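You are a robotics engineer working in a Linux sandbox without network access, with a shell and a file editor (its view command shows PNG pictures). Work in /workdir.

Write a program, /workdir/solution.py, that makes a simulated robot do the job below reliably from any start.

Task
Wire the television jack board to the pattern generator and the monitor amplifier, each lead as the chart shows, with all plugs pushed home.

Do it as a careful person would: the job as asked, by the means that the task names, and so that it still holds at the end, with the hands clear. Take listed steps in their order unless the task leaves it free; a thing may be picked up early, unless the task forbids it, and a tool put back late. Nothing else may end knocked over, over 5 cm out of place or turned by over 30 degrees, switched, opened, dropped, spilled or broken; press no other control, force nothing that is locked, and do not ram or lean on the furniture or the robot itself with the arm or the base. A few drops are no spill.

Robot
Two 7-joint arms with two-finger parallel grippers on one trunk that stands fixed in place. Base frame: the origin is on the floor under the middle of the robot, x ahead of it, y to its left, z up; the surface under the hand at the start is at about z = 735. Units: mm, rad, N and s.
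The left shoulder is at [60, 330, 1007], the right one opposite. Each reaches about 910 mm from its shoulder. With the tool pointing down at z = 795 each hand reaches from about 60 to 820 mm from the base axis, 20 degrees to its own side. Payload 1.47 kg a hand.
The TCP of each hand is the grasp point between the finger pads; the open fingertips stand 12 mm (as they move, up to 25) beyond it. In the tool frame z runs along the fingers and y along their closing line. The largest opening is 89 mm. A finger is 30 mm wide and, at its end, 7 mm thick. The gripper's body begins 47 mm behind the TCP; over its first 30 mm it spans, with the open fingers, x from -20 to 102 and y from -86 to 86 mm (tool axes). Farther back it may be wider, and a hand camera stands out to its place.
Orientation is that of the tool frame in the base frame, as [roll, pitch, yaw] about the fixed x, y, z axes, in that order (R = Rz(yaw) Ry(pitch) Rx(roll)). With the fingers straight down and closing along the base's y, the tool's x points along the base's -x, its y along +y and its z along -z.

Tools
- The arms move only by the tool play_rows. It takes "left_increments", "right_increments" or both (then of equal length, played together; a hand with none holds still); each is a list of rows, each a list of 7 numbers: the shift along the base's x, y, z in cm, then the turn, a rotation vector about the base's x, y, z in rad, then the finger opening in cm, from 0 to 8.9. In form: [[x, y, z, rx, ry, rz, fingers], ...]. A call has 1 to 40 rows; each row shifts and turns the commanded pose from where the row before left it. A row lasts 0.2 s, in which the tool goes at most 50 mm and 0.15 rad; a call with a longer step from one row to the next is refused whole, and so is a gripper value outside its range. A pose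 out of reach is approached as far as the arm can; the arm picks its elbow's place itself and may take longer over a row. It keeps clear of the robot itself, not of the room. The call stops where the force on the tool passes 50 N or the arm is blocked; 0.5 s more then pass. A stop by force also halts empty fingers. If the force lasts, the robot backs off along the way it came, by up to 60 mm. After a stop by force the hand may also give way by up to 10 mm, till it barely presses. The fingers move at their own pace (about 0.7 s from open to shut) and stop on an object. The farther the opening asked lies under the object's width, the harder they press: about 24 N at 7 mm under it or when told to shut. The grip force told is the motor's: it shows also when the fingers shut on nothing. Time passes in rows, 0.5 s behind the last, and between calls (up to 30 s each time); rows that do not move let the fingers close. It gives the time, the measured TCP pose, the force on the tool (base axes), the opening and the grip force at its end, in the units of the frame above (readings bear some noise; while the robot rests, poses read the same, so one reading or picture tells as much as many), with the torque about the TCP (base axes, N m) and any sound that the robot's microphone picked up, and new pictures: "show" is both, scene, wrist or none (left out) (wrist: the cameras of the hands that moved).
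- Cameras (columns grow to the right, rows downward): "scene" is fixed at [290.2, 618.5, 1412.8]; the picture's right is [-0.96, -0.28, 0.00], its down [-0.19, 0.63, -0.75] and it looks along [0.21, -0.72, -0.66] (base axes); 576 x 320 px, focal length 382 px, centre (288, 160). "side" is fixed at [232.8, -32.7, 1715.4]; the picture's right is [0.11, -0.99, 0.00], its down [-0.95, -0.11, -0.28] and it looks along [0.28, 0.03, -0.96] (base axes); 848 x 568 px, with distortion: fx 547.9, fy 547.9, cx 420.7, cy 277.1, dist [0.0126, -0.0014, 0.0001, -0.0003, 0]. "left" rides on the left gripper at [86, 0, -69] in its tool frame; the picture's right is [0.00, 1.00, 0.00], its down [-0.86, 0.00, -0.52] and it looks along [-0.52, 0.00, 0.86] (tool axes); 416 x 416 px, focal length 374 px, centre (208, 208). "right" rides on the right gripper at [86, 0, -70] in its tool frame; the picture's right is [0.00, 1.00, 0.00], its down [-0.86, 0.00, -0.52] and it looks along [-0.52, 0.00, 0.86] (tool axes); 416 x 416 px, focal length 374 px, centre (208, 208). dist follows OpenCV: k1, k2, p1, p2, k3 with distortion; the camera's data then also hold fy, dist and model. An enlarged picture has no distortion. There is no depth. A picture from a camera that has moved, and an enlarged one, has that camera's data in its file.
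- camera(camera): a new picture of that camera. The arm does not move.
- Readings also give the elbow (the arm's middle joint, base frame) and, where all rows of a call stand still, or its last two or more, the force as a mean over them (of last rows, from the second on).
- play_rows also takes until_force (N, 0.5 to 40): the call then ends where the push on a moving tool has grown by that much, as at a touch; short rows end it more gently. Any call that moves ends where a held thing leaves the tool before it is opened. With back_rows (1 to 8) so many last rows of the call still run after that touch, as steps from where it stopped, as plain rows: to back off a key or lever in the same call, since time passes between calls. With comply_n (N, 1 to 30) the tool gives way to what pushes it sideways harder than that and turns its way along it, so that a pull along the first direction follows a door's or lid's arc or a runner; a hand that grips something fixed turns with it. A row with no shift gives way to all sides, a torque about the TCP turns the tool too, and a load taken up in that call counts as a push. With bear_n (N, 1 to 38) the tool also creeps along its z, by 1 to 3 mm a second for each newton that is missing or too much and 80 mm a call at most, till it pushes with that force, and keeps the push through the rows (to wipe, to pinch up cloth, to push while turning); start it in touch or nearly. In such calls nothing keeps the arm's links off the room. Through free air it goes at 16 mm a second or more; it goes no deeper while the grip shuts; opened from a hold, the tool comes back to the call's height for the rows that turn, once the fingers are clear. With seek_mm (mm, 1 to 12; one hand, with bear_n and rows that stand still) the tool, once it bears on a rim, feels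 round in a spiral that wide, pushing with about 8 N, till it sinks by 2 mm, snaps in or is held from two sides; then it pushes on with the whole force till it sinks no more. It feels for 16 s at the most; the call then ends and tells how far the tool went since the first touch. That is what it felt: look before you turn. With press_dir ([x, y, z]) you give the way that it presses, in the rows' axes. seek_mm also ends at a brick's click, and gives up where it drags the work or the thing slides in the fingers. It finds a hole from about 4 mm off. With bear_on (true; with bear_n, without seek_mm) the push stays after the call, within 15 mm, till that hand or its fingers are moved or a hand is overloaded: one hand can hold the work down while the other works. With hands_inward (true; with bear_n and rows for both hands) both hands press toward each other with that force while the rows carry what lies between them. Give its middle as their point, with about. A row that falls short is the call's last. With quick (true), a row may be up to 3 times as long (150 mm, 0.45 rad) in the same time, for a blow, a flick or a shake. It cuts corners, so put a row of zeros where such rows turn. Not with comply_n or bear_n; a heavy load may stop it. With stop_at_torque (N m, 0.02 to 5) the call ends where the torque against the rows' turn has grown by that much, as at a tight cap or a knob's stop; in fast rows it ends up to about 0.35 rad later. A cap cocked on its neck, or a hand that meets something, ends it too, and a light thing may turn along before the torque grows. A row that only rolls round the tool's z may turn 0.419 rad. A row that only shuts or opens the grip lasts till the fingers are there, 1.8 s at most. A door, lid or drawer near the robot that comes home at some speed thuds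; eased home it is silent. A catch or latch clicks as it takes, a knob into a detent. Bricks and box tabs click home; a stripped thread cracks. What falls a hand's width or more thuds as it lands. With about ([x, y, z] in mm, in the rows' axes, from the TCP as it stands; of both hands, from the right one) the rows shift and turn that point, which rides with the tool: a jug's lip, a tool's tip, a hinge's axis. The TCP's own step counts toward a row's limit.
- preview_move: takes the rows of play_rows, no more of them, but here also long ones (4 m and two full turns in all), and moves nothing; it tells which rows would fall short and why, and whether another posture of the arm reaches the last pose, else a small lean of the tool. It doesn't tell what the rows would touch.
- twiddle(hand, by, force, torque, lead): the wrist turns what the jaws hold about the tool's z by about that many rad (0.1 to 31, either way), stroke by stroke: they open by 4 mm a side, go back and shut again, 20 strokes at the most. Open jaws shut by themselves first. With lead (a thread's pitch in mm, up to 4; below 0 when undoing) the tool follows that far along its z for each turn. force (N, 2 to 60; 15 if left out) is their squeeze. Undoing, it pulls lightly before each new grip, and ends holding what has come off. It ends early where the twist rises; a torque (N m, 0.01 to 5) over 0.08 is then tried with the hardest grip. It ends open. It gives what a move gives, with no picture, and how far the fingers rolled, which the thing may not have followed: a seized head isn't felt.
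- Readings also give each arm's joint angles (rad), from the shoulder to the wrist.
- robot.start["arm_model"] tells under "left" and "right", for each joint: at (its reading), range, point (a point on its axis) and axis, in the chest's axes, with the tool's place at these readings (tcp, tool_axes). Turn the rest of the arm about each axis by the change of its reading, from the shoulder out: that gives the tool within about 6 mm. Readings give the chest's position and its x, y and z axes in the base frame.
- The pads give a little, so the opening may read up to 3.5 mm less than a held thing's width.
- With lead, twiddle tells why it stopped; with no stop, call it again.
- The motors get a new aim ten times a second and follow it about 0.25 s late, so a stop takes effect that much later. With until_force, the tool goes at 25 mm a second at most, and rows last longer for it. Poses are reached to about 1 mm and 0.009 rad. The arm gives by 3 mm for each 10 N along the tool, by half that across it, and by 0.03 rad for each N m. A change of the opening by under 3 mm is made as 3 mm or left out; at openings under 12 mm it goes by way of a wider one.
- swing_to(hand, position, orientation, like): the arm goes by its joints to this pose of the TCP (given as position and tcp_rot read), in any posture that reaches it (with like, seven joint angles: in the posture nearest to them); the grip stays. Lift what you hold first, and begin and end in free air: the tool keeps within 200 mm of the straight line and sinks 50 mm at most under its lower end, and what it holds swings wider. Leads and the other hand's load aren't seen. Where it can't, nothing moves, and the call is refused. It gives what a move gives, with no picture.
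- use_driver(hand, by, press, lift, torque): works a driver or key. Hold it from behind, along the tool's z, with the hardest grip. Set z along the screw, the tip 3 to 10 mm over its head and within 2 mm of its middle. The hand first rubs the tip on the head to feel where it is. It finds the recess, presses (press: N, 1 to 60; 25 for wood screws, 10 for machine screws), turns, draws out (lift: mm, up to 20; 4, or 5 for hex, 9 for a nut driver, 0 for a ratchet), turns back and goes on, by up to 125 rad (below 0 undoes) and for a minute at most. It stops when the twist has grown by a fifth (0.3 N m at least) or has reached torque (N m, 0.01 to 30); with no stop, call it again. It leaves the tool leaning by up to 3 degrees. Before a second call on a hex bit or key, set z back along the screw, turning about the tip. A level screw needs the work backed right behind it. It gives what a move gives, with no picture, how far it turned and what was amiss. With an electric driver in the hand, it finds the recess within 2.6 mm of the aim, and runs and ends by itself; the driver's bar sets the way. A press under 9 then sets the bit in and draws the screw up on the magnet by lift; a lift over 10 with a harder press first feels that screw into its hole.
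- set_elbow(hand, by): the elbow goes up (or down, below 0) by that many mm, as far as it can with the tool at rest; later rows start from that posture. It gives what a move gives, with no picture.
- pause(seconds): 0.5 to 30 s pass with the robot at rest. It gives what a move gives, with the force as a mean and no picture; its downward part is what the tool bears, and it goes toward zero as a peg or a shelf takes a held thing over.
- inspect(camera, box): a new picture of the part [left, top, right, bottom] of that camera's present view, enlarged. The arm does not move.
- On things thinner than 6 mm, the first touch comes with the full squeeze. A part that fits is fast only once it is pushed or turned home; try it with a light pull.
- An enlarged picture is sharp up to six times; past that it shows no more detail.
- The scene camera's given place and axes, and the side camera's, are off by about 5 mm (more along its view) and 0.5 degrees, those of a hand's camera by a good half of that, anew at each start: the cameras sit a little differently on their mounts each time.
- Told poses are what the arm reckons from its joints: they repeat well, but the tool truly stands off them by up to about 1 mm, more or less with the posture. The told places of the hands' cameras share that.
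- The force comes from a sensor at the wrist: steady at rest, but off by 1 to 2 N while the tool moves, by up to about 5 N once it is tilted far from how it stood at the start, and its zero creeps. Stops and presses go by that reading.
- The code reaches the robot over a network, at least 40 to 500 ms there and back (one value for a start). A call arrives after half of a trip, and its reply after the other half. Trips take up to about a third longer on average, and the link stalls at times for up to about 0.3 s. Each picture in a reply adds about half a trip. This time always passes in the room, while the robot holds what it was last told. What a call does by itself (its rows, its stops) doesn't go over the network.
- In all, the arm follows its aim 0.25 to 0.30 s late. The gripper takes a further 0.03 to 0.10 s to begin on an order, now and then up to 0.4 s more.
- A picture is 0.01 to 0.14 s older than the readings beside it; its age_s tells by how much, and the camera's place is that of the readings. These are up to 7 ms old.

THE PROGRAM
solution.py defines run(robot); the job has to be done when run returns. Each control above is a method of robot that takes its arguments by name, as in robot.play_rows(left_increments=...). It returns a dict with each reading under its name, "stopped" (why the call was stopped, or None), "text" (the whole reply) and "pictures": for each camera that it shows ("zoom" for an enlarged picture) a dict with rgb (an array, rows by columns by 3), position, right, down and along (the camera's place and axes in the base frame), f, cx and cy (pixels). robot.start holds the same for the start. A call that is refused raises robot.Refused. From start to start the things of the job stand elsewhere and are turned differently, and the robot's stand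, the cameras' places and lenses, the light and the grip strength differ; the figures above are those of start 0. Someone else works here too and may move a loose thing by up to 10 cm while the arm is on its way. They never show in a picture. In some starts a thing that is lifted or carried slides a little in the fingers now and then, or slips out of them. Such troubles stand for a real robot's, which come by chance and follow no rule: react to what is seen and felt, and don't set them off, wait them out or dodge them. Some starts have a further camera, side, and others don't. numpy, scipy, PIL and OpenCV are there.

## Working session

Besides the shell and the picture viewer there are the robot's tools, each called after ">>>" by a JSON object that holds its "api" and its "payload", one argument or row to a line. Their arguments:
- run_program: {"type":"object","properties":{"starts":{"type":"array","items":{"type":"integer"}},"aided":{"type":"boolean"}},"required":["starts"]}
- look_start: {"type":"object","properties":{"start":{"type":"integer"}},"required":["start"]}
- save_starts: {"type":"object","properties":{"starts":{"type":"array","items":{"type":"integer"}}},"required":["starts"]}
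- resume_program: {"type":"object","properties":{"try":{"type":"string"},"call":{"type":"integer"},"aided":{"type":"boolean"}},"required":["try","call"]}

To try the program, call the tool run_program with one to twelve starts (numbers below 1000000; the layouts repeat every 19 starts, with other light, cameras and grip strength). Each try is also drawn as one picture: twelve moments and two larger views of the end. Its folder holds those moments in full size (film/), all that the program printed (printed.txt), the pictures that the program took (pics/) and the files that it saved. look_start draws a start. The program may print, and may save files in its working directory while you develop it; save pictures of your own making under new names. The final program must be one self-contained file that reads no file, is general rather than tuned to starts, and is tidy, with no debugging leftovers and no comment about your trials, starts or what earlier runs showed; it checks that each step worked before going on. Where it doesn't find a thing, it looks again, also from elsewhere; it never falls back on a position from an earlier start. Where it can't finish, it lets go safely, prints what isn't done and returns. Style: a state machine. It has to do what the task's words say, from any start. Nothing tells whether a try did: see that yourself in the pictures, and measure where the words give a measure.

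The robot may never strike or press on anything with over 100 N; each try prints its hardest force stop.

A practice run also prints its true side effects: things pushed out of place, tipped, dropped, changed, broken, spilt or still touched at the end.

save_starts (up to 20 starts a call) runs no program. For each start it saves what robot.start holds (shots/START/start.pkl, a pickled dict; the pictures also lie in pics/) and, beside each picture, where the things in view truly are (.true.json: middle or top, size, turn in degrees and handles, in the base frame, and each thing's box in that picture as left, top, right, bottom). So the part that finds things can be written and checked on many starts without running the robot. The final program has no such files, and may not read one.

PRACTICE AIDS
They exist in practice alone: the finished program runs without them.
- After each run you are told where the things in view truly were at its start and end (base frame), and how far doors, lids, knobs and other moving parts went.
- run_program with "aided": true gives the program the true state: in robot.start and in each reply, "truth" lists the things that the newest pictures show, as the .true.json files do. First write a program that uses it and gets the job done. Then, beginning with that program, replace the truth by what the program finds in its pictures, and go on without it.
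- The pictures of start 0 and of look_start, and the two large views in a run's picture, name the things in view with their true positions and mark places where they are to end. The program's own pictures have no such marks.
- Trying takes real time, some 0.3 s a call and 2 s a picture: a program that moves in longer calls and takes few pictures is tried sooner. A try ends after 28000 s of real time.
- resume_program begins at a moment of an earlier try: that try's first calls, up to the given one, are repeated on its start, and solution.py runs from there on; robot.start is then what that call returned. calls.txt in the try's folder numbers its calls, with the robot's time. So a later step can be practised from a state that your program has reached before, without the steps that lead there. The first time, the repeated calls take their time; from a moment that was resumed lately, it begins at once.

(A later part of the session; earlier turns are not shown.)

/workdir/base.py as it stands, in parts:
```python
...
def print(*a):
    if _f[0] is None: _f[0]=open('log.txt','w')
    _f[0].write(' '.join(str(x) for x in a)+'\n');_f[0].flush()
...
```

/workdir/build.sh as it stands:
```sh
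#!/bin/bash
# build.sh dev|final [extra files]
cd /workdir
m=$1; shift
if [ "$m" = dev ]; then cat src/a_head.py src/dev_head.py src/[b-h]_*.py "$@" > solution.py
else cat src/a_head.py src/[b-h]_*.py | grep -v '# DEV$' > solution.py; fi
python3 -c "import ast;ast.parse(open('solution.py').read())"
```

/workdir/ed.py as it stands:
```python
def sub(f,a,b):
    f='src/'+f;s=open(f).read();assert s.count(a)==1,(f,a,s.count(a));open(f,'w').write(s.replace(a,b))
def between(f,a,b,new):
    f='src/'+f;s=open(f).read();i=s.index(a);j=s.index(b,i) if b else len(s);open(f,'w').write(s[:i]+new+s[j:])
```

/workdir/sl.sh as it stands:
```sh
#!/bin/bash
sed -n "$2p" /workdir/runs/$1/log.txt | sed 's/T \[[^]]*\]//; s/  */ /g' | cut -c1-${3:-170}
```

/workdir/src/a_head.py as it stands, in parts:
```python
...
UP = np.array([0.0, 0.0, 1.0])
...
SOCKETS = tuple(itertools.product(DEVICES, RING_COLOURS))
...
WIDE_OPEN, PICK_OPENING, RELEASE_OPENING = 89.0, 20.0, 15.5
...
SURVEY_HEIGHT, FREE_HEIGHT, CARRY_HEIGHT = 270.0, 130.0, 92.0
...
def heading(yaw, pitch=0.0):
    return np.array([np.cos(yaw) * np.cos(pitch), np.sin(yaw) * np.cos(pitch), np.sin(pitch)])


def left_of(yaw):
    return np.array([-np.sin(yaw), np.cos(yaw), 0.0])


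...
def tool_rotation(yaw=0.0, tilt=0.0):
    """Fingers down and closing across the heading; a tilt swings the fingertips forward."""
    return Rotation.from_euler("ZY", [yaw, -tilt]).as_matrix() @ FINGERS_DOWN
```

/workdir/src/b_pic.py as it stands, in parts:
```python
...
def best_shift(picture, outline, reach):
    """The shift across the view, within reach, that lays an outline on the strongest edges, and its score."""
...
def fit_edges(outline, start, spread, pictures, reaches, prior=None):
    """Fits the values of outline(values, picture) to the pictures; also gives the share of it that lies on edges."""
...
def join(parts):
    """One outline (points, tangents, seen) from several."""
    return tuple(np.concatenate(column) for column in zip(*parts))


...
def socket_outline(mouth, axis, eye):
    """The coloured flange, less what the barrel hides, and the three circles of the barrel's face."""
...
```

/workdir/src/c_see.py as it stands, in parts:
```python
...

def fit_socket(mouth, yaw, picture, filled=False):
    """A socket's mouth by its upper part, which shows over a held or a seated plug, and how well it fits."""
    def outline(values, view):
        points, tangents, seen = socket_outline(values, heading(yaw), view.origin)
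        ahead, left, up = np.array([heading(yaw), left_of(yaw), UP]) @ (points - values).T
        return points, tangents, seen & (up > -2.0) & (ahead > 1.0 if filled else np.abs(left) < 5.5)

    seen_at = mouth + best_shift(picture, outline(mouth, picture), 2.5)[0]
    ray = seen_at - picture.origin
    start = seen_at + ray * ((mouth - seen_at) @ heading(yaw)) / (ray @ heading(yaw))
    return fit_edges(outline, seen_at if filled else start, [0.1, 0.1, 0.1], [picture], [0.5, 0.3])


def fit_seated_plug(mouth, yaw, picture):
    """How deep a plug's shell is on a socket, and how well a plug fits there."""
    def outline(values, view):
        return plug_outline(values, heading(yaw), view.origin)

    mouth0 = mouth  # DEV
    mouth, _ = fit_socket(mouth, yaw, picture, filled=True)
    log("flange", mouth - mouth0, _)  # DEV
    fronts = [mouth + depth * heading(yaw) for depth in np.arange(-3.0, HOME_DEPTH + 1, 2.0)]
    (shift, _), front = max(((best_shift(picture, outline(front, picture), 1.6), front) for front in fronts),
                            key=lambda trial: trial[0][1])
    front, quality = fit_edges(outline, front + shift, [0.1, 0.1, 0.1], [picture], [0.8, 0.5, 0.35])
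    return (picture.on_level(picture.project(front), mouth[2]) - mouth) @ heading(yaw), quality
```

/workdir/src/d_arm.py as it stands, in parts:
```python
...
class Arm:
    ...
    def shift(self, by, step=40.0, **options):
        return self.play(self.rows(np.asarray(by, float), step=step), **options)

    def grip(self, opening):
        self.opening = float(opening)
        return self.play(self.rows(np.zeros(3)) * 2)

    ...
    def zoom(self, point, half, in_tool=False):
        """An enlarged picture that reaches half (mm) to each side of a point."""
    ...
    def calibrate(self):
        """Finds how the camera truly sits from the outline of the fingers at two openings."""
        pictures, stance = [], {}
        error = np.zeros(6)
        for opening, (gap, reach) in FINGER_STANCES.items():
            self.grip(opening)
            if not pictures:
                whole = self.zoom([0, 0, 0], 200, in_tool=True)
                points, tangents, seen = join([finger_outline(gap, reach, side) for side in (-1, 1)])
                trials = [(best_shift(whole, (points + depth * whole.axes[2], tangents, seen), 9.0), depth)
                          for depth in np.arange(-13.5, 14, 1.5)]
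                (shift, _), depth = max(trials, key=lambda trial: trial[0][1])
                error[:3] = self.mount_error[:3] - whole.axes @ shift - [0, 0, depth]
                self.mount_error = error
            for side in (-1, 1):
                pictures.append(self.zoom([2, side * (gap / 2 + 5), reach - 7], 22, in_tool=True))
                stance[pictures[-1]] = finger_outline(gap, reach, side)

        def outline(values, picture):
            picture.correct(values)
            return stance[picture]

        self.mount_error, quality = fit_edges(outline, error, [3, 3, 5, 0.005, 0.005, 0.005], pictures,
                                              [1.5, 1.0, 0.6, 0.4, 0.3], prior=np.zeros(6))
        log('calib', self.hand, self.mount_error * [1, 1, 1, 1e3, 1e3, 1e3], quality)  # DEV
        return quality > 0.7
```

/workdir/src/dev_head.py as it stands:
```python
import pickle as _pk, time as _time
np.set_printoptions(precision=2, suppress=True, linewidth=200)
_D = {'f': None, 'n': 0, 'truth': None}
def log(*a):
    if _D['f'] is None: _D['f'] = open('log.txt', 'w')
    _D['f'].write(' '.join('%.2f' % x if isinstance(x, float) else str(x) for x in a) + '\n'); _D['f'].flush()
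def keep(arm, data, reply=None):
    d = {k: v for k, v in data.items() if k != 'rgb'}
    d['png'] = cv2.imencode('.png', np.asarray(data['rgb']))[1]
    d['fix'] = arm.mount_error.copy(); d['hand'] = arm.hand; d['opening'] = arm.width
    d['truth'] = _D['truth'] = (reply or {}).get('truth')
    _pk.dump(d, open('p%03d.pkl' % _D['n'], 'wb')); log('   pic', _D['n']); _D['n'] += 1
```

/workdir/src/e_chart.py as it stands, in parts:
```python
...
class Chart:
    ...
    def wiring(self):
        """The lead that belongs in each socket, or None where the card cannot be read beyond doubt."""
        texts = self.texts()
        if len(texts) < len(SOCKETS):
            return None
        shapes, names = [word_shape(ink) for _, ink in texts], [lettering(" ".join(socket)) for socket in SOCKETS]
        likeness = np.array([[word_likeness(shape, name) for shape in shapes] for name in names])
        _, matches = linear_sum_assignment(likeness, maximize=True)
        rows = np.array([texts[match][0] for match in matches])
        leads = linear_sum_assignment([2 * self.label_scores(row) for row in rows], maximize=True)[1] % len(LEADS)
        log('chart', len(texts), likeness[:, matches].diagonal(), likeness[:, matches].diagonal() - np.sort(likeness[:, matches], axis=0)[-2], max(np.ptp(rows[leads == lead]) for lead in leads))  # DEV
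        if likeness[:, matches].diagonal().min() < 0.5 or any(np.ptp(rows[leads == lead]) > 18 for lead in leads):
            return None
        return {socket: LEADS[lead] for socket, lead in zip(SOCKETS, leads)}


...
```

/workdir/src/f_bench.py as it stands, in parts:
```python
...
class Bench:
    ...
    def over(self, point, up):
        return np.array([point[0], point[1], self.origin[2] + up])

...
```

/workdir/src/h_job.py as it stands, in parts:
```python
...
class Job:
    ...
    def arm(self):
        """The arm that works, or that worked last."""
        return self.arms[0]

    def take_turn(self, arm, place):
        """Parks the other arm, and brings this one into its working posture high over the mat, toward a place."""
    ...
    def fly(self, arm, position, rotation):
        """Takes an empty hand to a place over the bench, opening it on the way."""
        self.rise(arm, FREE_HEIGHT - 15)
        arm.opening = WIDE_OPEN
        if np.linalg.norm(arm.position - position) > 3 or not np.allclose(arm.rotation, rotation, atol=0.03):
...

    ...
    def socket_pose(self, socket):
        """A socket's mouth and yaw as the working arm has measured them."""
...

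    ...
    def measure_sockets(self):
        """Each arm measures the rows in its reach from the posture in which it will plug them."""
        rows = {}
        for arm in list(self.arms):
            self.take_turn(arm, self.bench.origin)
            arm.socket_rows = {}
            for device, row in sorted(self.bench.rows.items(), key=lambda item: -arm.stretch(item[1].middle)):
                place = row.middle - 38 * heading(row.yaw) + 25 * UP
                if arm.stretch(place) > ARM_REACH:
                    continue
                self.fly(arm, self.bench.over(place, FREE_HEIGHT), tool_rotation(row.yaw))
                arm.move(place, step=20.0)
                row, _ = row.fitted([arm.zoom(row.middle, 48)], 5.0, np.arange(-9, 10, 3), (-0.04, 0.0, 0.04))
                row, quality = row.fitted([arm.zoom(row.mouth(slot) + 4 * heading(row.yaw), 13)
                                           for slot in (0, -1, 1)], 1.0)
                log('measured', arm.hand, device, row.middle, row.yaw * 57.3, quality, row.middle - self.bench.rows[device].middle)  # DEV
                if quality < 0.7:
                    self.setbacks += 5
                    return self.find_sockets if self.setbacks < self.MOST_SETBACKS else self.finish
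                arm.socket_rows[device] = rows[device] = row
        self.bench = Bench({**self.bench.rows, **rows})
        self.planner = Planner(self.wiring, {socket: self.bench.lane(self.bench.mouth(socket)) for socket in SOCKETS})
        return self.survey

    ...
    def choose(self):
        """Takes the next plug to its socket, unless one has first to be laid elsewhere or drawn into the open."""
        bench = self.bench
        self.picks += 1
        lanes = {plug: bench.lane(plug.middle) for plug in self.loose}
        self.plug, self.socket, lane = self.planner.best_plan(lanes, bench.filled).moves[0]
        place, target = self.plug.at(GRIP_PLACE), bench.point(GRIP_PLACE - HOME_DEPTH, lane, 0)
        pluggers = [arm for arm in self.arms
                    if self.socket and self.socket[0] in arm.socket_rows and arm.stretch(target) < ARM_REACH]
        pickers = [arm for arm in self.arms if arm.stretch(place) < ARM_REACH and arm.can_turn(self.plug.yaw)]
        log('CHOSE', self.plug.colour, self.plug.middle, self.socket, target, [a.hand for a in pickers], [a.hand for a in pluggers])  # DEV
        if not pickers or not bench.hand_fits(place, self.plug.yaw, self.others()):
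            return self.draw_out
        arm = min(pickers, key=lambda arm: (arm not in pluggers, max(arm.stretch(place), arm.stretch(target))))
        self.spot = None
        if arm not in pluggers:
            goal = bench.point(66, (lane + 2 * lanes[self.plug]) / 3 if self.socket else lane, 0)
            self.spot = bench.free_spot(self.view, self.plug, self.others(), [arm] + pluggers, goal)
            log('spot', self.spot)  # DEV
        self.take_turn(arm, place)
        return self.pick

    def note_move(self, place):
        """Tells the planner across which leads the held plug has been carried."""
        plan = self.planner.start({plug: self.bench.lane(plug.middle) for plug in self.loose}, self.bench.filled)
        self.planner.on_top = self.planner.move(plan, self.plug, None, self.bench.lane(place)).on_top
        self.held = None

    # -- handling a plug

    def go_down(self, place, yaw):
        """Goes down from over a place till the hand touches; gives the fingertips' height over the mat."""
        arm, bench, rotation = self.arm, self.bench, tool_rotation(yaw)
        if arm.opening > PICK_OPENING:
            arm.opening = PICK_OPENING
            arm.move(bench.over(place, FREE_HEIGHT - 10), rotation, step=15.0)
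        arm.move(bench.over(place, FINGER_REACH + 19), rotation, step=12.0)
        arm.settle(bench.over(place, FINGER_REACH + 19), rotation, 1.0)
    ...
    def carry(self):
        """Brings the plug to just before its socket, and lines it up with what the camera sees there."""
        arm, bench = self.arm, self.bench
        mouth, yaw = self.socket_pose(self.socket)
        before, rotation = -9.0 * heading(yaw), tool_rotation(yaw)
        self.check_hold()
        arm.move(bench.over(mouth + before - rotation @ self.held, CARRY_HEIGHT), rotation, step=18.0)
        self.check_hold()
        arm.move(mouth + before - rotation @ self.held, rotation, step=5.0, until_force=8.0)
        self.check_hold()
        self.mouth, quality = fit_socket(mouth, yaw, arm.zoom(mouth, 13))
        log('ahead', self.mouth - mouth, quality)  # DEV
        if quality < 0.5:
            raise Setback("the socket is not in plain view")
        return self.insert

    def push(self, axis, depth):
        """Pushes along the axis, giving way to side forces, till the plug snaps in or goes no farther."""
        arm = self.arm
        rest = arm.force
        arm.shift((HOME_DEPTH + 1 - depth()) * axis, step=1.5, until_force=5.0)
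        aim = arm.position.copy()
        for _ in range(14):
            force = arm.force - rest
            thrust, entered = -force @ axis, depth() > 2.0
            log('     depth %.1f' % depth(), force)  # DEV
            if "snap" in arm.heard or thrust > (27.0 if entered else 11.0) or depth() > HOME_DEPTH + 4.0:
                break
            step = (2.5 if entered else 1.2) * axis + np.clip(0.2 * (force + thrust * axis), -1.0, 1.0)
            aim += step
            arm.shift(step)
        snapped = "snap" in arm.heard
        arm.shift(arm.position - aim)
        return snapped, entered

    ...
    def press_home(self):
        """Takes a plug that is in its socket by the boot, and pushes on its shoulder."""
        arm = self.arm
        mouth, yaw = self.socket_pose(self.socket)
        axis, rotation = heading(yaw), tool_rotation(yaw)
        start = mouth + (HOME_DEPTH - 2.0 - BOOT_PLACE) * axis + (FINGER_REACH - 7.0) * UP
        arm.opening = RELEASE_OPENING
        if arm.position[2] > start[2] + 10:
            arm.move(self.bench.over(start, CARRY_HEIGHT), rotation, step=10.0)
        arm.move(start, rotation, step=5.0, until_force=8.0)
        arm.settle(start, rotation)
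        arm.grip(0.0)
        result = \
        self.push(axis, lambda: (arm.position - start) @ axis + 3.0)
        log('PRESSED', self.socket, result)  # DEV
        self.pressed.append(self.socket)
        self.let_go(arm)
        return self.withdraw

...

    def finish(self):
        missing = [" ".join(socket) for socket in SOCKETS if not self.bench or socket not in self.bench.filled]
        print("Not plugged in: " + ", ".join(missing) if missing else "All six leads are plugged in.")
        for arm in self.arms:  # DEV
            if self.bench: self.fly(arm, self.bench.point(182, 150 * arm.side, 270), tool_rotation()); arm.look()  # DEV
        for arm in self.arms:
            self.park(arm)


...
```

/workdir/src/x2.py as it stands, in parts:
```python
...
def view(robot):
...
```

```bash
cd /workdir && sed -i 's/diagonal().min() < 0.5/diagonal().min() < 0.3/' src/e_chart.py && grep -n -E "^flange|INSERTED|^ahead" runs/012_start8/log.txt | sed 's/  */ /g' | cut -c1-130; n=$(grep -n "INSERTED ('AV IN', 'VIDEO')" runs/012_start8/log.txt | cut -d: -f1); ./sl.sh 012_start8 $((n-18)),$n 150
```

```text
145:ahead [0.02 0.03 0.03] 0.95
162:INSERTED ('AV OUT', 'VIDEO') True True (0, 0) [ 7.11 -0.21 0.38] [ 0.3 -0.5 -0.4]
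169:flange [ 0. -0.05 -0. ] 1.00
205:ahead [0.02 0.11 0.04] 0.89
223:INSERTED ('AV OUT', 'L') True True (0, 0) [ 6.96 -0.13 0.28] [-2. -0.2 0. ]
230:flange [ 0.15 -0.01 0.08] 1.00
267:ahead [ 0.04 -0.09 -0.17] 1.00
285:INSERTED ('GENERATOR', 'VIDEO') True True (0, 0) [6.86 0.16 0.58] [-1.7 0. 0.8]
292:flange [ 0.06 -0.22 0.04] 0.91
360:ahead [-0.01 0.14 0.47] 0.97
376:INSERTED ('AV IN', 'VIDEO') True True (0, 0) [10.08 0.55 -0.85] [-6.1 0.5 0.5]
383:flange [1.31 0.4 0.77] 1.00
420:ahead [0. 0.43 1.61] 1.00
435:INSERTED ('AV IN', 'L') True True (0, 0) [ 8.16 0.11 -0.22] [-4. 0.6 -1. ]
442:flange [1.33 0.22 0.79] 1.00
509:ahead [-0.02 -0.14 -0.01] 0.99
527:INSERTED ('GENERATOR', 'L') True True (0, 0) [6.87 0.04 0.63] [-0.8 -0.5 0.1]
534:flange [0.18 0.03 0.11] 1.00
570:ahead [-0. -0.19 -0.01] 0.95
586:INSERTED ('MONITOR', 'VIDEO') True True (0, 0) [ 8.67 0.09 -0.77] [-1.6 0.5 -2. ]
593:flange [0.18 0.03 0.11] 1.00
629:ahead [ 0.04 -0.02 0.06] 0.98
645:INSERTED ('MONITOR', 'L') True True (0, 0) [ 7.08 -0.14 -0.08] [-1.7 -0.2 0. ]
652:flange [0.16 0. 0.09] 1.00
688:ahead [-0.03 -0.14 0.17] 1.00
702:INSERTED ('MONITOR', 'R') True True (0, 0) [ 8.86 0.47 -1.08] [-2.6 -1.6 -1.7]
709:flange [ 0.19 -0.17 0.12] 1.00
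778:ahead [0.02 0.66 0.7 ] 0.91
790:INSERTED ('AV OUT', 'R') True True (0, 0) [ 8.64 -0.06 -0.99] [-2.4 -0.2 -1.9]
797:flange [0.62 0.4 0.35] 1.00
833:ahead [ 0.05 -0.08 0.05] 0.99
849:INSERTED ('GENERATOR', 'R') True True (0, 0) [ 9. -0.13 -0.85] [-3.7 -0.3 -1.2]
856:flange [ 0.32 -0.41 0.18] 1.00
894:ahead [-0.01 0.23 1.34] 0.94
912:INSERTED ('AV IN', 'R') True True (0, 0) [ 9.23 0.25 -0.98] [-2.1 1.2 -2.1]
919:flange [1.13 0.45 0.66] 1.00
927:flange [ 0.18 -0.21 0.1 ] 0.91
931:flange [ 0.36 -0.36 0.21] 1.00
935:flange [ 0.3 -0.4 0.16] 0.97
939:flange [1.7 0.58 1.03] 1.00
943:flange [1.54 0.53 0.92] 1.00
947:flange [1.65 0.34 0.98] 1.00
951:flange [1.16 0.4 0.68] 1.00
957:flange [0.86 0.35 0.52] 1.00
961:flange [0.68 0.74 0.41] 1.00
965:flange [-0.02 -0.06 -0.02] 1.00
969:flange [0.46 0.14 0.26] 1.00
973:flange [0.13 0.02 0.06] 1.00
held [-24.52 -0.01 20.86] -> [-24.31 0.11 20.86] 1.07 0.75
 pic 89
ahead [-0.01 0.14 0.47] 0.97
== insert
l t=316.3 [553.3 106.9 809.8] [-0.3 -0.2 0.1] F [-0.5 0. -0.2] w 13.20 27.80 
l t=317.2 [554.3 105.7 809.9] [-0.3 -0.2 0.1] F [-0.4 -0.1 -0.2] w 13.20 27.80 
l t=318.1 [553.4 106. 809.9] [-0.3 -0.1 0.3] F [-0.4 0.1 -0.5] w 13.20 27.80 
l t=321.0 [567.7 106.1 809.8] [-0.3 0.5 0.3] F [-4.7 0.3 0.3] w 13.20 28.00 
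 depth 6.7 [-4.3 0.2 0.8]
l t=321.9 [568. 105.8 809.6] [-0.3 0.7 0.4] F [-11.1 2. 2.8] w 13.20 27.90 
 depth 6.9 [-10.7 1.9 3.3]
l t=322.8 [568.1 105.8 809.7] [-0.4 1. 0.4] F [-15. 2. 3.4] w 13.20 27.90 
 depth 7.0 [-14.6 1.9 3.9]
l t=323.8 [568.4 106. 809.8] [-0.5 1.2 0.4] F [-19.3 2.2 5.1] w 13.20 28.30 
 depth 7.2 [-18.9 2.1 5.6]
l t=324.7 [571.3 106.7 809.6] [-0.5 1.3 0.4] F [-17.1 1.8 1.9] w 13.20 28.30 {'heard': 'snap'}
 depth 10.0 [-16.7 1.7 2.4]
l t=325.6 [571.2 106.7 809.5] [-0.5 0.9 0.4] F [-6.1 0.5 0.5] w 13.20 27.90 
INSERTED ('AV IN', 'VIDEO') True True (0, 0) [10.08 0.55 -0.85] [-6.1 0.5 0.5]
```

```bash
cd /workdir && cat > t_push.py <<'E'
import sys,re,glob,numpy as np
num=lambda s:[float(x) for x in re.findall(r'-?\d+\.?\d*',s)]
for d in sorted(glob.glob('runs/%s*'%sys.argv[1]))[:int(sys.argv[2])]:
    print(d);cur=[]
    for l in open(d+'/log.txt'):
        if l.startswith('     depth'): v=num(l);cur.append('%.1f/%.0f'%(v[0],-v[1]))
        if l.startswith(('INSERTED','PRESSED')): print('  ',l.split(')')[0][10:].replace("'",''),' '.join(cur));cur=[]
E
python3 t_push.py 012 2
```

```text
runs/012_start2
   AV OUT, VIDEO 5.4/0 5.6/6 5.8/11 5.7/17 6.8/21
   AV OUT, L 6.7/3 6.9/10 7.0/15 7.2/18 8.2/23
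   GENERATOR, VIDEO -2.6/-0 -1.6/-0 -0.3/0 0.7/-0 1.8/0 2.7/-0 5.9/2 6.1/6 6.2/11 6.3/16 7.5/19
   AV IN, VIDEO 6.3/1 6.6/6 6.7/10 6.8/15 7.9/19
   AV IN, L 6.2/1 6.4/6 6.5/11 6.4/16 7.5/19
   GENERATOR, L 6.5/1 6.6/5 6.7/11 7.0/16 8.1/20
   MONITOR, VIDEO 6.5/1 6.6/8 6.8/13 6.9/17 7.9/20
   MONITOR, L 5.9/1 6.2/6 6.4/11 6.5/17 7.6/19
   MONITOR, R 6.7/3 6.8/8 6.9/15 6.9/19 8.0/23
   AV OUT, R 6.2/1 6.3/6 6.4/12 6.7/16 7.8/19
   GENERATOR, R 6.4/1 6.6/9 6.7/10 6.9/19 7.8/20
   AV IN, R 6.8/3 6.9/9 7.0/13 7.2/18 8.3/21
runs/012_start4
   AV OUT, VIDEO 7.0/2 7.2/9 7.3/13 7.0/17 8.4/19
   GENERATOR, VIDEO 3.6/0 3.6/6 5.5/9 5.6/13 5.7/18 6.7/20
   AV OUT, L -3.2/-0 -2.5/0 -1.4/0 -0.3/0 1.1/0 2.2/-0 3.7/2 5.3/5 5.4/9 5.5/15 5.6/18 6.6/21
   AV IN, VIDEO 6.1/1 6.3/4 6.5/11 6.6/15 6.7/18 7.5/20
   AV IN, L 6.0/0 6.1/6 6.3/10 6.3/14 6.7/17 7.4/21
   GENERATOR, L 6.3/1 6.5/6 6.6/11 6.6/15 7.5/19
   MONITOR, VIDEO 7.6/2 7.8/8 7.9/14 8.0/17 9.0/20
   MONITOR, R 6.7/4 7.0/9 7.2/14 8.2/15
   AV OUT, R 6.4/0 6.6/6 6.7/10 6.8/14 7.0/17 7.8/21
   GENERATOR, R 6.5/1 6.8/6 6.9/11 6.9/15 7.2/19 8.1/22
   MONITOR, L 6.4/1 6.5/7 6.6/12 7.0/16 7.1/19 8.0/22
   AV IN, R 6.0/1 6.3/6 6.6/11 6.7/13 6.8/18 7.7/19
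```

```bash
cd /workdir && python3 - <<'E'
from ed import *
sub('h_job.py','''        self.take_turn(arm, place)
        return self.pick
''','''        self.take_turn(arm, place)
        return self.sight_socket if self.spot is None else self.pick

    def look_at_socket(self, socket):
        mouth, yaw = self.socket_pose(socket)
        self.fly(self.arm, self.bench.over(mouth - 25 * heading(yaw), FREE_HEIGHT - 15), tool_rotation(yaw))
        return mouth, yaw, self.arm.zoom(mouth - 12 * heading(yaw), 30)

    def sight_socket(self):
        """Sees where the socket is now, for the boxes stand loose and may creep under a push."""
        mouth, yaw, picture = self.look_at_socket(self.socket)
        seen_at, quality = fit_socket(mouth, yaw, picture, UP, 8.0)
        log('sight', seen_at - mouth, quality)  # DEV
        if quality < 0.5:
            return self.measure_sockets
        self.arm.socket_rows[self.socket[0]].middle += seen_at - mouth
        return self.pick
''')
sub('h_job.py','''        arm = self.arm
        mouth, yaw = self.socket_pose(socket)
        self.fly(arm, self.bench.over(mouth - 25 * heading(yaw), FREE_HEIGHT - 15), tool_rotation(yaw))
        depth, quality = fit_seated_plug(mouth, yaw, arm.zoom(mouth - 12 * heading(yaw), 30))
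''','''        depth, quality = fit_seated_plug(*self.look_at_socket(socket))
''')
sub('h_job.py','fit_socket(mouth, yaw, arm.zoom(mouth, 13))','fit_socket(mouth, yaw, arm.zoom(mouth, 13), heading(yaw), 2.5)')
sub('h_job.py','for _ in range(14):','for _ in range(22):')
sub('h_job.py','step = (2.5 if entered else 1.2) * axis','step = (2.5 if entered and thrust < 13.0 else 1.2) * axis')
sub('h_job.py','if quality < 0.7:','if quality < 0.55:')
sub('d_arm.py','return quality > 0.7','return quality > 0.6')
sub('h_job.py','        result = \\\n','        result = (  # DEV\n')
sub('h_job.py',"        log('PRESSED'","        )  # DEV\n        log('PRESSED'")
between('c_see.py','def fit_socket(','def fit_seated_plug','''def fit_socket(mouth, yaw, picture, trusted, reach, filled=False):
    """A socket's mouth by its upper part, which shows over a held or a seated plug, and how well it fits.

    One picture gives no depth, so the mouth keeps its place along the trusted direction.
    """
    def outline(values, view):
        points, tangents, seen = socket_outline(values, heading(yaw), view.origin)
        ahead, left, up = np.array([heading(yaw), left_of(yaw), UP]) @ (points - values).T
        return points, tangents, seen & (up > -2.0) & (ahead > 1.0 if filled else np.abs(left) < 5.5)

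    def along_ray(point):
        ray = point - picture.origin
        return point + ray * ((mouth - point) @ trusted) / (ray @ trusted)

    start = along_ray(mouth + best_shift(picture, outline(mouth, picture), reach)[0])
    seen_at, quality = fit_edges(outline, start, [0.1, 0.1, 0.1], [picture], [0.5, 0.3])
    return along_ray(seen_at), quality


''')
sub('c_see.py','fit_socket(mouth, yaw, picture, filled=True)','fit_socket(mouth, yaw, picture, UP, 3.0, filled=True)')
between('h_job.py','    def finish(self):','        for arm in self.arms:  # DEV','''    def finish(self):
        missing = [" ".join(socket) for socket in SOCKETS if not self.bench or socket not in self.bench.filled]
        print("Not plugged in: " + ", ".join(missing) if missing else "All six leads are plugged in.")
        if self.held is not None:
            self.arm.shift(-FREE_HEIGHT * UP, step=5.0, until_force=4.0)
            self.arm.grip(PICK_OPENING)
''')
E
./build.sh dev
```

```text
(no output)
```

>>> {"api": "run_program", "payload": {
  "starts": [9,10,11,12,13,14,15,16,17,18]
}}

```text
start 9: the program ran to its end; ended at 752 s after 638 calls; force stops 0; side effects: none; picture: runs/013_start9/film.png
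truly, at the start (base frame, mm): yellow patch lead middle [448.0, 242.0, 748.0]; yellow patch plug middle [573.0, 264.0, 752.0], turned -90.0 degrees; yellow patch plug middle [573.0, 220.0, 752.0], turned -90.0 degrees; white patch lead middle [448.0, -82.0, 748.0]; white patch plug middle [572.0, -60.0, 752.0], turned -90.0 degrees; white patch plug middle [572.0, -104.0, 752.0], turned -90.0 degrees; red patch lead middle [448.0, 350.0, 748.0]; red patch plug middle [573.0, 372.0, 752.0], turned -90.0 degrees; red patch plug middle [573.0, 328.0, 752.0], turned -90.0 degrees; green patch lead middle [448.0, 26.0, 748.0]; green patch plug middle [573.0, 48.0, 752.0], turned -90.0 degrees; green patch plug middle [572.0, 4.0, 752.0], turned -90.0 degrees; grey patch lead middle [448.0, 134.0, 748.0]; grey patch plug middle [573.0, 156.0, 752.0], turned -90.0 degrees; grey patch plug middle [573.0, 112.0, 752.0], turned -90.0 degrees; blue patch lead middle [448.0, -190.0, 748.0]
truly, at the end (base frame, mm): yellow patch lead middle [505.0, 234.0, 766.0]; yellow patch plug middle [623.0, 305.0, 788.0], turned -90.0 degrees; yellow patch plug middle [623.0, 158.0, 788.0], turned -90.0 degrees; white patch lead middle [515.0, 198.0, 768.0]; white patch plug middle [623.0, 130.0, 788.0], turned -90.0 degrees; white patch plug middle [623.0, 273.0, 788.0], turned -90.0 degrees; red patch lead middle [513.0, 172.0, 770.0]; red patch plug middle [623.0, 102.0, 788.0], turned -90.0 degrees; red patch plug middle [623.0, 241.0, 788.0], turned -90.0 degrees; green patch lead middle [511.0, -42.0, 767.0]; green patch plug middle [623.0, 58.0, 788.0], turned -90.0 degrees; green patch plug middle [623.0, -145.0, 788.0], turned -90.0 degrees; grey patch lead middle [510.0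, -23.0, 768.0]; grey patch plug middle [623.0, -81.0, 788.0], turned -90.0 degrees; grey patch plug middle [623.0, 30.0, 788.0], turned -90.0 degrees; blue patch lead middle [510.0, -57.0, 769.0]
All six leads are plugged in.

start 10: the program ran to its end; ended at 796 s after 625 calls; force stops 0; side effects: none; picture: runs/013_start10/film.png
truly, at the start (base frame, mm): yellow patch lead middle [398.0, 42.0, 748.0]; yellow patch plug middle [523.0, 64.0, 752.0], turned -90.0 degrees; yellow patch plug middle [522.0, 20.0, 752.0], turned -90.0 degrees; white patch lead middle [398.0, -282.0, 748.0]; white patch plug middle [522.0, -260.0, 752.0], turned -90.0 degrees; white patch plug middle [522.0, -304.0, 752.0], turned -90.0 degrees; red patch lead middle [398.0, 150.0, 748.0]; red patch plug middle [523.0, 172.0, 752.0], turned -90.0 degrees; red patch plug middle [523.0, 128.0, 752.0], turned -90.0 degrees; green patch lead middle [398.0, -174.0, 748.0]; green patch plug middle [522.0, -152.0, 752.0], turned -90.0 degrees; green patch plug middle [522.0, -196.0, 752.0], turned -90.0 degrees; grey patch lead middle [398.0, -66.0, 748.0]; grey patch plug middle [522.0, -44.0, 752.0], turned -90.0 degrees; grey patch plug middle [522.0, -88.0, 752.0], turned -90.0 degrees; blue patch lead middle [398.0, -390.0, 748.0]
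truly, at the end (base frame, mm): yellow patch lead middle [455.0, 35.0, 766.0]; yellow patch plug middle [573.0, 105.0, 788.0], turned -90.0 degrees; yellow patch plug middle [573.0, -42.0, 788.0], turned -90.0 degrees; white patch lead middle [465.0, -3.0, 768.0]; white patch plug middle [573.0, -70.0, 788.0], turned -90.0 degrees; white patch plug middle [573.0, 73.0, 788.0], turned -90.0 degrees; red patch lead middle [463.0, -27.0, 770.0]; red patch plug middle [573.0, -98.0, 788.0], turned -90.0 degrees; red patch plug middle [573.0, 41.0, 788.0], turned -90.0 degrees; green patch lead middle [461.0, -242.0, 767.0]; green patch plug middle [573.0, -142.0, 788.0], turned -90.0 degrees; green patch plug middle [573.0, -345.0, 788.0], turned -90.0 degrees; grey patch lead middle [460.0, -222.0, 768.0]; grey patch plug middle [573.0, -281.0, 788.0], turned -90.0 degrees; grey patch plug middle [573.0, -170.0, 788.0], turned -90.0 degrees; blue patch lead middle [460.0, -257.0, 769.0]
All six leads are plugged in.

start 11: the program ran to its end; ended at 870 s after 626 calls; force stops 0; side effects: none; picture: runs/013_start11/film.png
truly, at the start (base frame, mm): yellow patch lead middle [398.0, 92.0, 748.0]; yellow patch plug middle [523.0, 114.0, 752.0], turned -90.0 degrees; yellow patch plug middle [523.0, 70.0, 752.0], turned -90.0 degrees; white patch lead middle [398.0, -232.0, 748.0]; white patch plug middle [522.0, -210.0, 752.0], turned -90.0 degrees; white patch plug middle [522.0, -254.0, 752.0], turned -90.0 degrees; red patch lead middle [398.0, 200.0, 748.0]; red patch plug middle [523.0, 222.0, 752.0], turned -90.0 degrees; red patch plug middle [523.0, 178.0, 752.0], turned -90.0 degrees; green patch lead middle [398.0, -124.0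, 748.0]; green patch plug middle [522.0, -102.0, 752.0], turned -90.0 degrees; green patch plug middle [522.0, -146.0, 752.0], turned -90.0 degrees; grey patch lead middle [398.0, -16.0, 748.0]; grey patch plug middle [522.0, 6.0, 752.0], turned -90.0 degrees; grey patch plug middle [522.0, -38.0, 752.0], turned -90.0 degrees; blue patch lead middle [398.0, -340.0, 748.0]
truly, at the end (base frame, mm): yellow patch lead middle [456.0, 85.0, 766.0]; yellow patch plug middle [573.0, 155.0, 788.0], turned -90.0 degrees; yellow patch plug middle [573.0, 8.0, 788.0], turned -90.0 degrees; white patch lead middle [465.0, 47.0, 768.0]; white patch plug middle [573.0, -20.0, 788.0], turned -90.0 degrees; white patch plug middle [573.0, 123.0, 788.0], turned -90.0 degrees; red patch lead middle [464.0, 22.0, 769.0]; red patch plug middle [573.0, -48.0, 788.0], turned -90.0 degrees; red patch plug middle [573.0, 91.0, 788.0], turned -90.0 degrees; green patch lead middle [461.0, -192.0, 767.0]; green patch plug middle [573.0, -92.0, 788.0], turned -90.0 degrees; green patch plug middle [573.0, -295.0, 788.0], turned -90.0 degrees; grey patch lead middle [460.0, -173.0, 769.0]; grey patch plug middle [573.0, -231.0, 788.0], turned -90.0 degrees; grey patch plug middle [573.0, -120.0, 788.0], turned -90.0 degrees; blue patch lead middle [461.0, -208.0, 768.0]
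All six leads are plugged in.

start 12: the program ran to its end; ended at 1293 s after 756 calls; force stops 0; side effects: none; picture: runs/013_start12/film.png
truly, at the start (base frame, mm): yellow patch lead middle [448.0, 92.0, 748.0]; yellow patch plug middle [573.0, 114.0, 752.0], turned -90.0 degrees; yellow patch plug middle [573.0, 70.0, 752.0], turned -90.0 degrees; white patch lead middle [448.0, -232.0, 748.0]; white patch plug middle [572.0, -210.0, 752.0], turned -90.0 degrees; white patch plug middle [572.0, -254.0, 752.0], turned -90.0 degrees; red patch lead middle [448.0, 200.0, 748.0]; red patch plug middle [573.0, 222.0, 752.0], turned -90.0 degrees; red patch plug middle [573.0, 178.0, 752.0], turned -90.0 degrees; green patch lead middle [448.0, -124.0, 748.0]; green patch plug middle [572.0, -102.0, 752.0], turned -90.0 degrees; green patch plug middle [572.0, -146.0, 752.0], turned -90.0 degrees; grey patch lead middle [448.0, -16.0, 748.0]; grey patch plug middle [572.0, 6.0, 752.0], turned -90.0 degrees; grey patch plug middle [572.0, -38.0, 752.0], turned -90.0 degrees; blue patch lead middle [448.0, -340.0, 748.0]
truly, at the end (base frame, mm): yellow patch lead middle [506.0, 82.0, 763.0]; yellow patch plug middle [622.0, 155.0, 788.0], turned -90.0 degrees; yellow patch plug middle [622.0, 8.0, 788.0], turned -90.0 degrees; white patch lead middle [478.0, -93.0, 755.0]; white patch plug middle [567.0, 47.0, 754.0], turned -71.0 degrees; white patch plug middle [574.0, -254.0, 752.0], turned -142.0 degrees; red patch lead middle [448.0, 200.0, 748.0]; red patch plug middle [573.0, 222.0, 752.0], turned -90.0 degrees; red patch plug middle [573.0, 178.0, 752.0], turned -90.0 degrees; green patch lead middle [481.0, -95.0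, 756.0]; green patch plug middle [622.0, -92.0, 788.0], turned -90.0 degrees; green patch plug middle [573.0, -147.0, 752.0], turned -88.0 degrees; grey patch lead middle [478.0, -107.0, 758.0]; grey patch plug middle [566.0, -45.0, 752.0], turned -93.0 degrees; grey patch plug middle [622.0, -120.0, 788.0], turned -90.0 degrees; blue patch lead middle [448.0, -340.0, 748.0]
Not plugged in: GENERATOR L, GENERATOR R, AV IN L, AV IN R, AV OUT R, MONITOR VIDEO, MONITOR L, MONITOR R

start 13: the program ran to its end; ended at 727 s after 505 calls; force stops 0; side effects: none; picture: runs/013_start13/film.png
truly, at the start (base frame, mm): yellow patch lead middle [448.0, 92.0, 748.0]; yellow patch plug middle [573.0, 114.0, 752.0], turned -90.0 degrees; yellow patch plug middle [573.0, 70.0, 752.0], turned -90.0 degrees; white patch lead middle [448.0, -232.0, 748.0]; white patch plug middle [572.0, -210.0, 752.0], turned -90.0 degrees; white patch plug middle [572.0, -254.0, 752.0], turned -90.0 degrees; red patch lead middle [448.0, 200.0, 748.0]; red patch plug middle [573.0, 222.0, 752.0], turned -90.0 degrees; red patch plug middle [573.0, 178.0, 752.0], turned -90.0 degrees; green patch lead middle [448.0, -124.0, 748.0]; green patch plug middle [572.0, -102.0, 752.0], turned -90.0 degrees; green patch plug middle [572.0, -146.0, 752.0], turned -90.0 degrees; grey patch lead middle [448.0, -16.0, 748.0]; grey patch plug middle [572.0, 6.0, 752.0], turned -90.0 degrees; grey patch plug middle [572.0, -38.0, 752.0], turned -90.0 degrees; blue patch lead middle [448.0, -340.0, 748.0]
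truly, at the end (base frame, mm): yellow patch lead middle [504.0, 84.0, 767.0]; yellow patch plug middle [622.0, 155.0, 788.0], turned -90.0 degrees; yellow patch plug middle [623.0, 8.0, 788.0], turned -90.0 degrees; white patch lead middle [461.0, -82.0, 758.0]; white patch plug middle [623.0, -20.0, 788.0], turned -90.0 degrees; white patch plug middle [512.0, -181.0, 752.0], turned -84.0 degrees; red patch lead middle [448.0, 200.0, 748.0]; red patch plug middle [573.0, 222.0, 752.0], turned -90.0 degrees; red patch plug middle [573.0, 178.0, 752.0], turned -90.0 degrees; green patch lead middle [481.0, -95.0, 757.0]; green patch plug middle [623.0, -92.0, 788.0], turned -90.0 degrees; green patch plug middle [573.0, -147.0, 752.0], turned -88.0 degrees; grey patch lead middle [478.0, -86.0, 760.0]; grey patch plug middle [570.0, -46.0, 752.0], turned -105.0 degrees; grey patch plug middle [623.0, -120.0, 788.0], turned -90.0 degrees; blue patch lead middle [448.0, -340.0, 748.0]
Not plugged in: GENERATOR L, GENERATOR R, AV IN R, AV OUT R, MONITOR VIDEO, MONITOR L, MONITOR R

start 14: the program ran to its end; ended at 1109 s after 646 calls; force stops 0; side effects: none; picture: runs/013_start14/film.png
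truly, at the start (base frame, mm): yellow patch lead middle [448.0, 42.0, 748.0]; yellow patch plug middle [573.0, 64.0, 752.0], turned -90.0 degrees; yellow patch plug middle [572.0, 20.0, 752.0], turned -90.0 degrees; white patch lead middle [448.0, -282.0, 748.0]; white patch plug middle [572.0, -260.0, 752.0], turned -90.0 degrees; white patch plug middle [572.0, -304.0, 752.0], turned -90.0 degrees; red patch lead middle [448.0, 150.0, 748.0]; red patch plug middle [573.0, 172.0, 752.0], turned -90.0 degrees; red patch plug middle [573.0, 128.0, 752.0], turned -90.0 degrees; green patch lead middle [448.0, -174.0, 748.0]; green patch plug middle [572.0, -152.0, 752.0], turned -90.0 degrees; green patch plug middle [572.0, -196.0, 752.0], turned -90.0 degrees; grey patch lead middle [448.0, -66.0, 748.0]; grey patch plug middle [572.0, -44.0, 752.0], turned -90.0 degrees; grey patch plug middle [572.0, -88.0, 752.0], turned -90.0 degrees; blue patch lead middle [448.0, -390.0, 748.0]
truly, at the end (base frame, mm): yellow patch lead middle [505.0, 34.0, 766.0]; yellow patch plug middle [623.0, 105.0, 788.0], turned -90.0 degrees; yellow patch plug middle [624.0, -42.0, 788.0], turned -90.0 degrees; white patch lead middle [515.0, -3.0, 768.0]; white patch plug middle [624.0, -70.0, 788.0], turned -90.0 degrees; white patch plug middle [623.0, 73.0, 788.0], turned -90.0 degrees; red patch lead middle [514.0, -28.0, 770.0]; red patch plug middle [624.0, -98.0, 788.0], turned -90.0 degrees; red patch plug middle [623.0, 41.0, 788.0], turned -90.0 degrees; green patch lead middle [511.0, -241.0, 767.0]; green patch plug middle [624.0, -142.0, 788.0], turned -90.0 degrees; green patch plug middle [623.0, -345.0, 788.0], turned -90.0 degrees; grey patch lead middle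 [510.0, -223.0, 769.0]; grey patch plug middle [623.0, -281.0, 788.0], turned -90.0 degrees; grey patch plug middle [624.0, -170.0, 788.0], turned -90.0 degrees; blue patch lead middle [511.0, -258.0, 768.0]
All six leads are plugged in.

start 15: the program ran to its end; ended at 1011 s after 641 calls; force stops 0; side effects: none; picture: runs/013_start15/film.png
truly, at the start (base frame, mm): yellow patch lead middle [498.0, 192.0, 748.0]; yellow patch plug middle [623.0, 214.0, 752.0], turned -90.0 degrees; yellow patch plug middle [623.0, 170.0, 752.0], turned -90.0 degrees; white patch lead middle [498.0, -132.0, 748.0]; white patch plug middle [622.0, -110.0, 752.0], turned -90.0 degrees; white patch plug middle [622.0, -154.0, 752.0], turned -90.0 degrees; red patch lead middle [498.0, 300.0, 748.0]; red patch plug middle [623.0, 322.0, 752.0], turned -90.0 degrees; red patch plug middle [623.0, 278.0, 752.0], turned -90.0 degrees; green patch lead middle [498.0, -24.0, 748.0]; green patch plug middle [622.0, -2.0, 752.0], turned -90.0 degrees; green patch plug middle [622.0, -46.0, 752.0], turned -90.0 degrees; grey patch lead middle [498.0, 84.0, 748.0]; grey patch plug middle [623.0, 106.0, 752.0], turned -90.0 degrees; grey patch plug middle [623.0, 62.0, 752.0], turned -90.0 degrees; blue patch lead middle [498.0, -240.0, 748.0]
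truly, at the end (base frame, mm): yellow patch lead middle [555.0, 184.0, 766.0]; yellow patch plug middle [673.0, 255.0, 788.0], turned -90.0 degrees; yellow patch plug middle [673.0, 108.0, 788.0], turned -90.0 degrees; white patch lead middle [596.0, 99.0, 774.0]; white patch plug middle [673.0, 80.0, 788.0], turned -90.0 degrees; white patch plug middle [673.0, 223.0, 788.0], turned -90.0 degrees; red patch lead middle [564.0, 124.0, 770.0]; red patch plug middle [673.0, 52.0, 788.0], turned -90.0 degrees; red patch plug middle [673.0, 191.0, 788.0], turned -90.0 degrees; green patch lead middle [561.0, -92.0, 766.0]; green patch plug middle [673.0, 8.0, 788.0], turned -90.0 degrees; green patch plug middle [673.0, -195.0, 788.0], turned -90.0 degrees; grey patch lead middle [590.0, -22.0, 774.0]; grey patch plug middle [673.0, -131.0, 788.0], turned -90.0 degrees; grey patch plug middle [673.0, -20.0, 788.0], turned -90.0 degrees; blue patch lead middle [561.0, -108.0, 768.0]
All six leads are plugged in.

start 16: the program ran to its end; ended at 651 s after 465 calls; force stops 0; side effects: none; picture: runs/013_start16/film.png
truly, at the start (base frame, mm): yellow patch lead middle [498.0, 142.0, 748.0]; yellow patch plug middle [623.0, 164.0, 752.0], turned -90.0 degrees; yellow patch plug middle [623.0, 120.0, 752.0], turned -90.0 degrees; white patch lead middle [498.0, -182.0, 748.0]; white patch plug middle [622.0, -160.0, 752.0], turned -90.0 degrees; white patch plug middle [622.0, -204.0, 752.0], turned -90.0 degrees; red patch lead middle [498.0, 250.0, 748.0]; red patch plug middle [623.0, 272.0, 752.0], turned -90.0 degrees; red patch plug middle [623.0, 228.0, 752.0], turned -90.0 degrees; green patch lead middle [498.0, -74.0,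 748.0]; green patch plug middle [622.0, -52.0, 752.0], turned -90.0 degrees; green patch plug middle [622.0, -96.0, 752.0], turned -90.0 degrees; grey patch lead middle [498.0, 34.0, 748.0]; grey patch plug middle [623.0, 56.0, 752.0], turned -90.0 degrees; grey patch plug middle [622.0, 12.0, 752.0], turned -90.0 degrees; blue patch lead middle [498.0, -290.0, 748.0]
truly, at the end (base frame, mm): yellow patch lead middle [554.0, 134.0, 767.0]; yellow patch plug middle [672.0, 205.0, 788.0], turned -90.0 degrees; yellow patch plug middle [672.0, 58.0, 788.0], turned -90.0 degrees; white patch lead middle [471.0, -171.0, 748.0]; white patch plug middle [560.0, -128.0, 752.0], turned -96.0 degrees; white patch plug middle [621.0, -204.0, 752.0], turned -94.0 degrees; red patch lead middle [498.0, 250.0, 748.0]; red patch plug middle [623.0, 272.0, 752.0], turned -90.0 degrees; red patch plug middle [623.0, 228.0, 752.0], turned -90.0 degrees; green patch lead middle [532.0, -45.0, 756.0]; green patch plug middle [672.0, -42.0, 788.0], turned -90.0 degrees; green patch plug middle [623.0, -97.0, 752.0], turned -88.0 degrees; grey patch lead middle [528.0, -55.0, 759.0]; grey patch plug middle [619.0, 4.0, 752.0], turned -92.0 degrees; grey patch plug middle [672.0, -70.0, 788.0], turned -90.0 degrees; blue patch lead middle [498.0, -290.0, 748.0]
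Not plugged in: GENERATOR L, GENERATOR R, AV IN L, AV IN R, AV OUT R, MONITOR VIDEO, MONITOR L, MONITOR R

start 17: the program ran to its end; ended at 957 s after 654 calls; force stops 0; side effects: none; picture: runs/013_start17/film.png
truly, at the start (base frame, mm): yellow patch lead middle [495.0, 195.0, 748.0]; yellow patch plug middle [619.0, 218.0, 752.0], turned -90.0 degrees; yellow patch plug middle [619.0, 174.0, 752.0], turned -90.0 degrees; white patch lead middle [496.0, -129.0, 748.0]; white patch plug middle [621.0, -106.0, 752.0], turned -90.0 degrees; white patch plug middle [621.0, -150.0, 752.0], turned -90.0 degrees; red patch lead middle [494.0, 303.0, 748.0]; red patch plug middle [619.0, 326.0, 752.0], turned -90.0 degrees; red patch plug middle [619.0, 282.0, 752.0], turned -90.0 degrees; green patch lead middle [496.0, -21.0, 748.0]; green patch plug middle [620.0, 2.0, 752.0], turned -90.0 degrees; green patch plug middle [621.0, -42.0, 752.0], turned -90.0 degrees; grey patch lead middle [495.0, 87.0, 748.0]; grey patch plug middle [620.0, 110.0, 752.0], turned -90.0 degrees; grey patch plug middle [620.0, 66.0, 752.0], turned -90.0 degrees; blue patch lead middle [497.0, -237.0, 748.0]
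truly, at the end (base frame, mm): yellow patch lead middle [552.0, 188.0, 766.0]; yellow patch plug middle [669.0, 259.0, 788.0], turned -90.0 degrees; yellow patch plug middle [671.0, 112.0, 788.0], turned -90.0 degrees; white patch lead middle [562.0, 152.0, 767.0]; white patch plug middle [671.0, 84.0, 788.0], turned -90.0 degrees; white patch plug middle [670.0, 227.0, 788.0], turned -90.0 degrees; red patch lead middle [561.0, 126.0, 770.0]; red patch plug middle [671.0, 56.0, 788.0], turned -90.0 degrees; red patch plug middle [670.0, 195.0, 788.0], turned -90.0 degrees; green patch lead middle [559.0, -87.0, 767.0]; green patch plug middle [671.0, 12.0, 788.0], turned -90.0 degrees; green patch plug middle [671.0, -191.0, 788.0], turned -90.0 degrees; grey patch lead middle [558.0, -70.0, 769.0]; grey patch plug middle [671.0, -127.0, 788.0], turned -90.0 degrees; grey patch plug middle [671.0, -16.0, 788.0], turned -90.0 degrees; blue patch lead middle [559.0, -104.0, 768.0]
All six leads are plugged in.

start 18: the program ran to its end; ended at 1026 s after 653 calls; force stops 0; side effects: none; picture: runs/013_start18/film.png
truly, at the start (base frame, mm): yellow patch lead middle [348.0, 142.0, 748.0]; yellow patch plug middle [473.0, 164.0, 752.0], turned -90.0 degrees; yellow patch plug middle [473.0, 120.0, 752.0], turned -90.0 degrees; white patch lead middle [348.0, -182.0, 748.0]; white patch plug middle [472.0, -160.0, 752.0], turned -90.0 degrees; white patch plug middle [472.0, -204.0, 752.0], turned -90.0 degrees; red patch lead middle [348.0, 250.0, 748.0]; red patch plug middle [473.0, 272.0, 752.0], turned -90.0 degrees; red patch plug middle [473.0, 228.0, 752.0], turned -90.0 degrees; green patch lead middle [348.0, -74.0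, 748.0]; green patch plug middle [472.0, -52.0, 752.0], turned -90.0 degrees; green patch plug middle [472.0, -96.0, 752.0], turned -90.0 degrees; grey patch lead middle [348.0, 34.0, 748.0]; grey patch plug middle [473.0, 56.0, 752.0], turned -90.0 degrees; grey patch plug middle [472.0, 12.0, 752.0], turned -90.0 degrees; blue patch lead middle [348.0, -290.0, 748.0]
truly, at the end (base frame, mm): yellow patch lead middle [406.0, 136.0, 766.0]; yellow patch plug middle [523.0, 205.0, 788.0], turned -90.0 degrees; yellow patch plug middle [524.0, 58.0, 788.0], turned -90.0 degrees; white patch lead middle [415.0, 97.0, 768.0]; white patch plug middle [524.0, 30.0, 788.0], turned -90.0 degrees; white patch plug middle [523.0, 173.0, 788.0], turned -90.0 degrees; red patch lead middle [414.0, 72.0, 769.0]; red patch plug middle [524.0, 2.0, 788.0], turned -90.0 degrees; red patch plug middle [523.0, 141.0, 788.0], turned -90.0 degrees; green patch lead middle [411.0, -142.0, 767.0]; green patch plug middle [524.0, -42.0, 788.0], turned -90.0 degrees; green patch plug middle [523.0, -245.0, 788.0], turned -90.0 degrees; grey patch lead middle [410.0, -123.0, 769.0]; grey patch plug middle [523.0, -181.0, 788.0], turned -90.0 degrees; grey patch plug middle [524.0, -70.0, 788.0], turned -90.0 degrees; blue patch lead middle [411.0, -159.0, 768.0]
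All six leads are plugged in.
```

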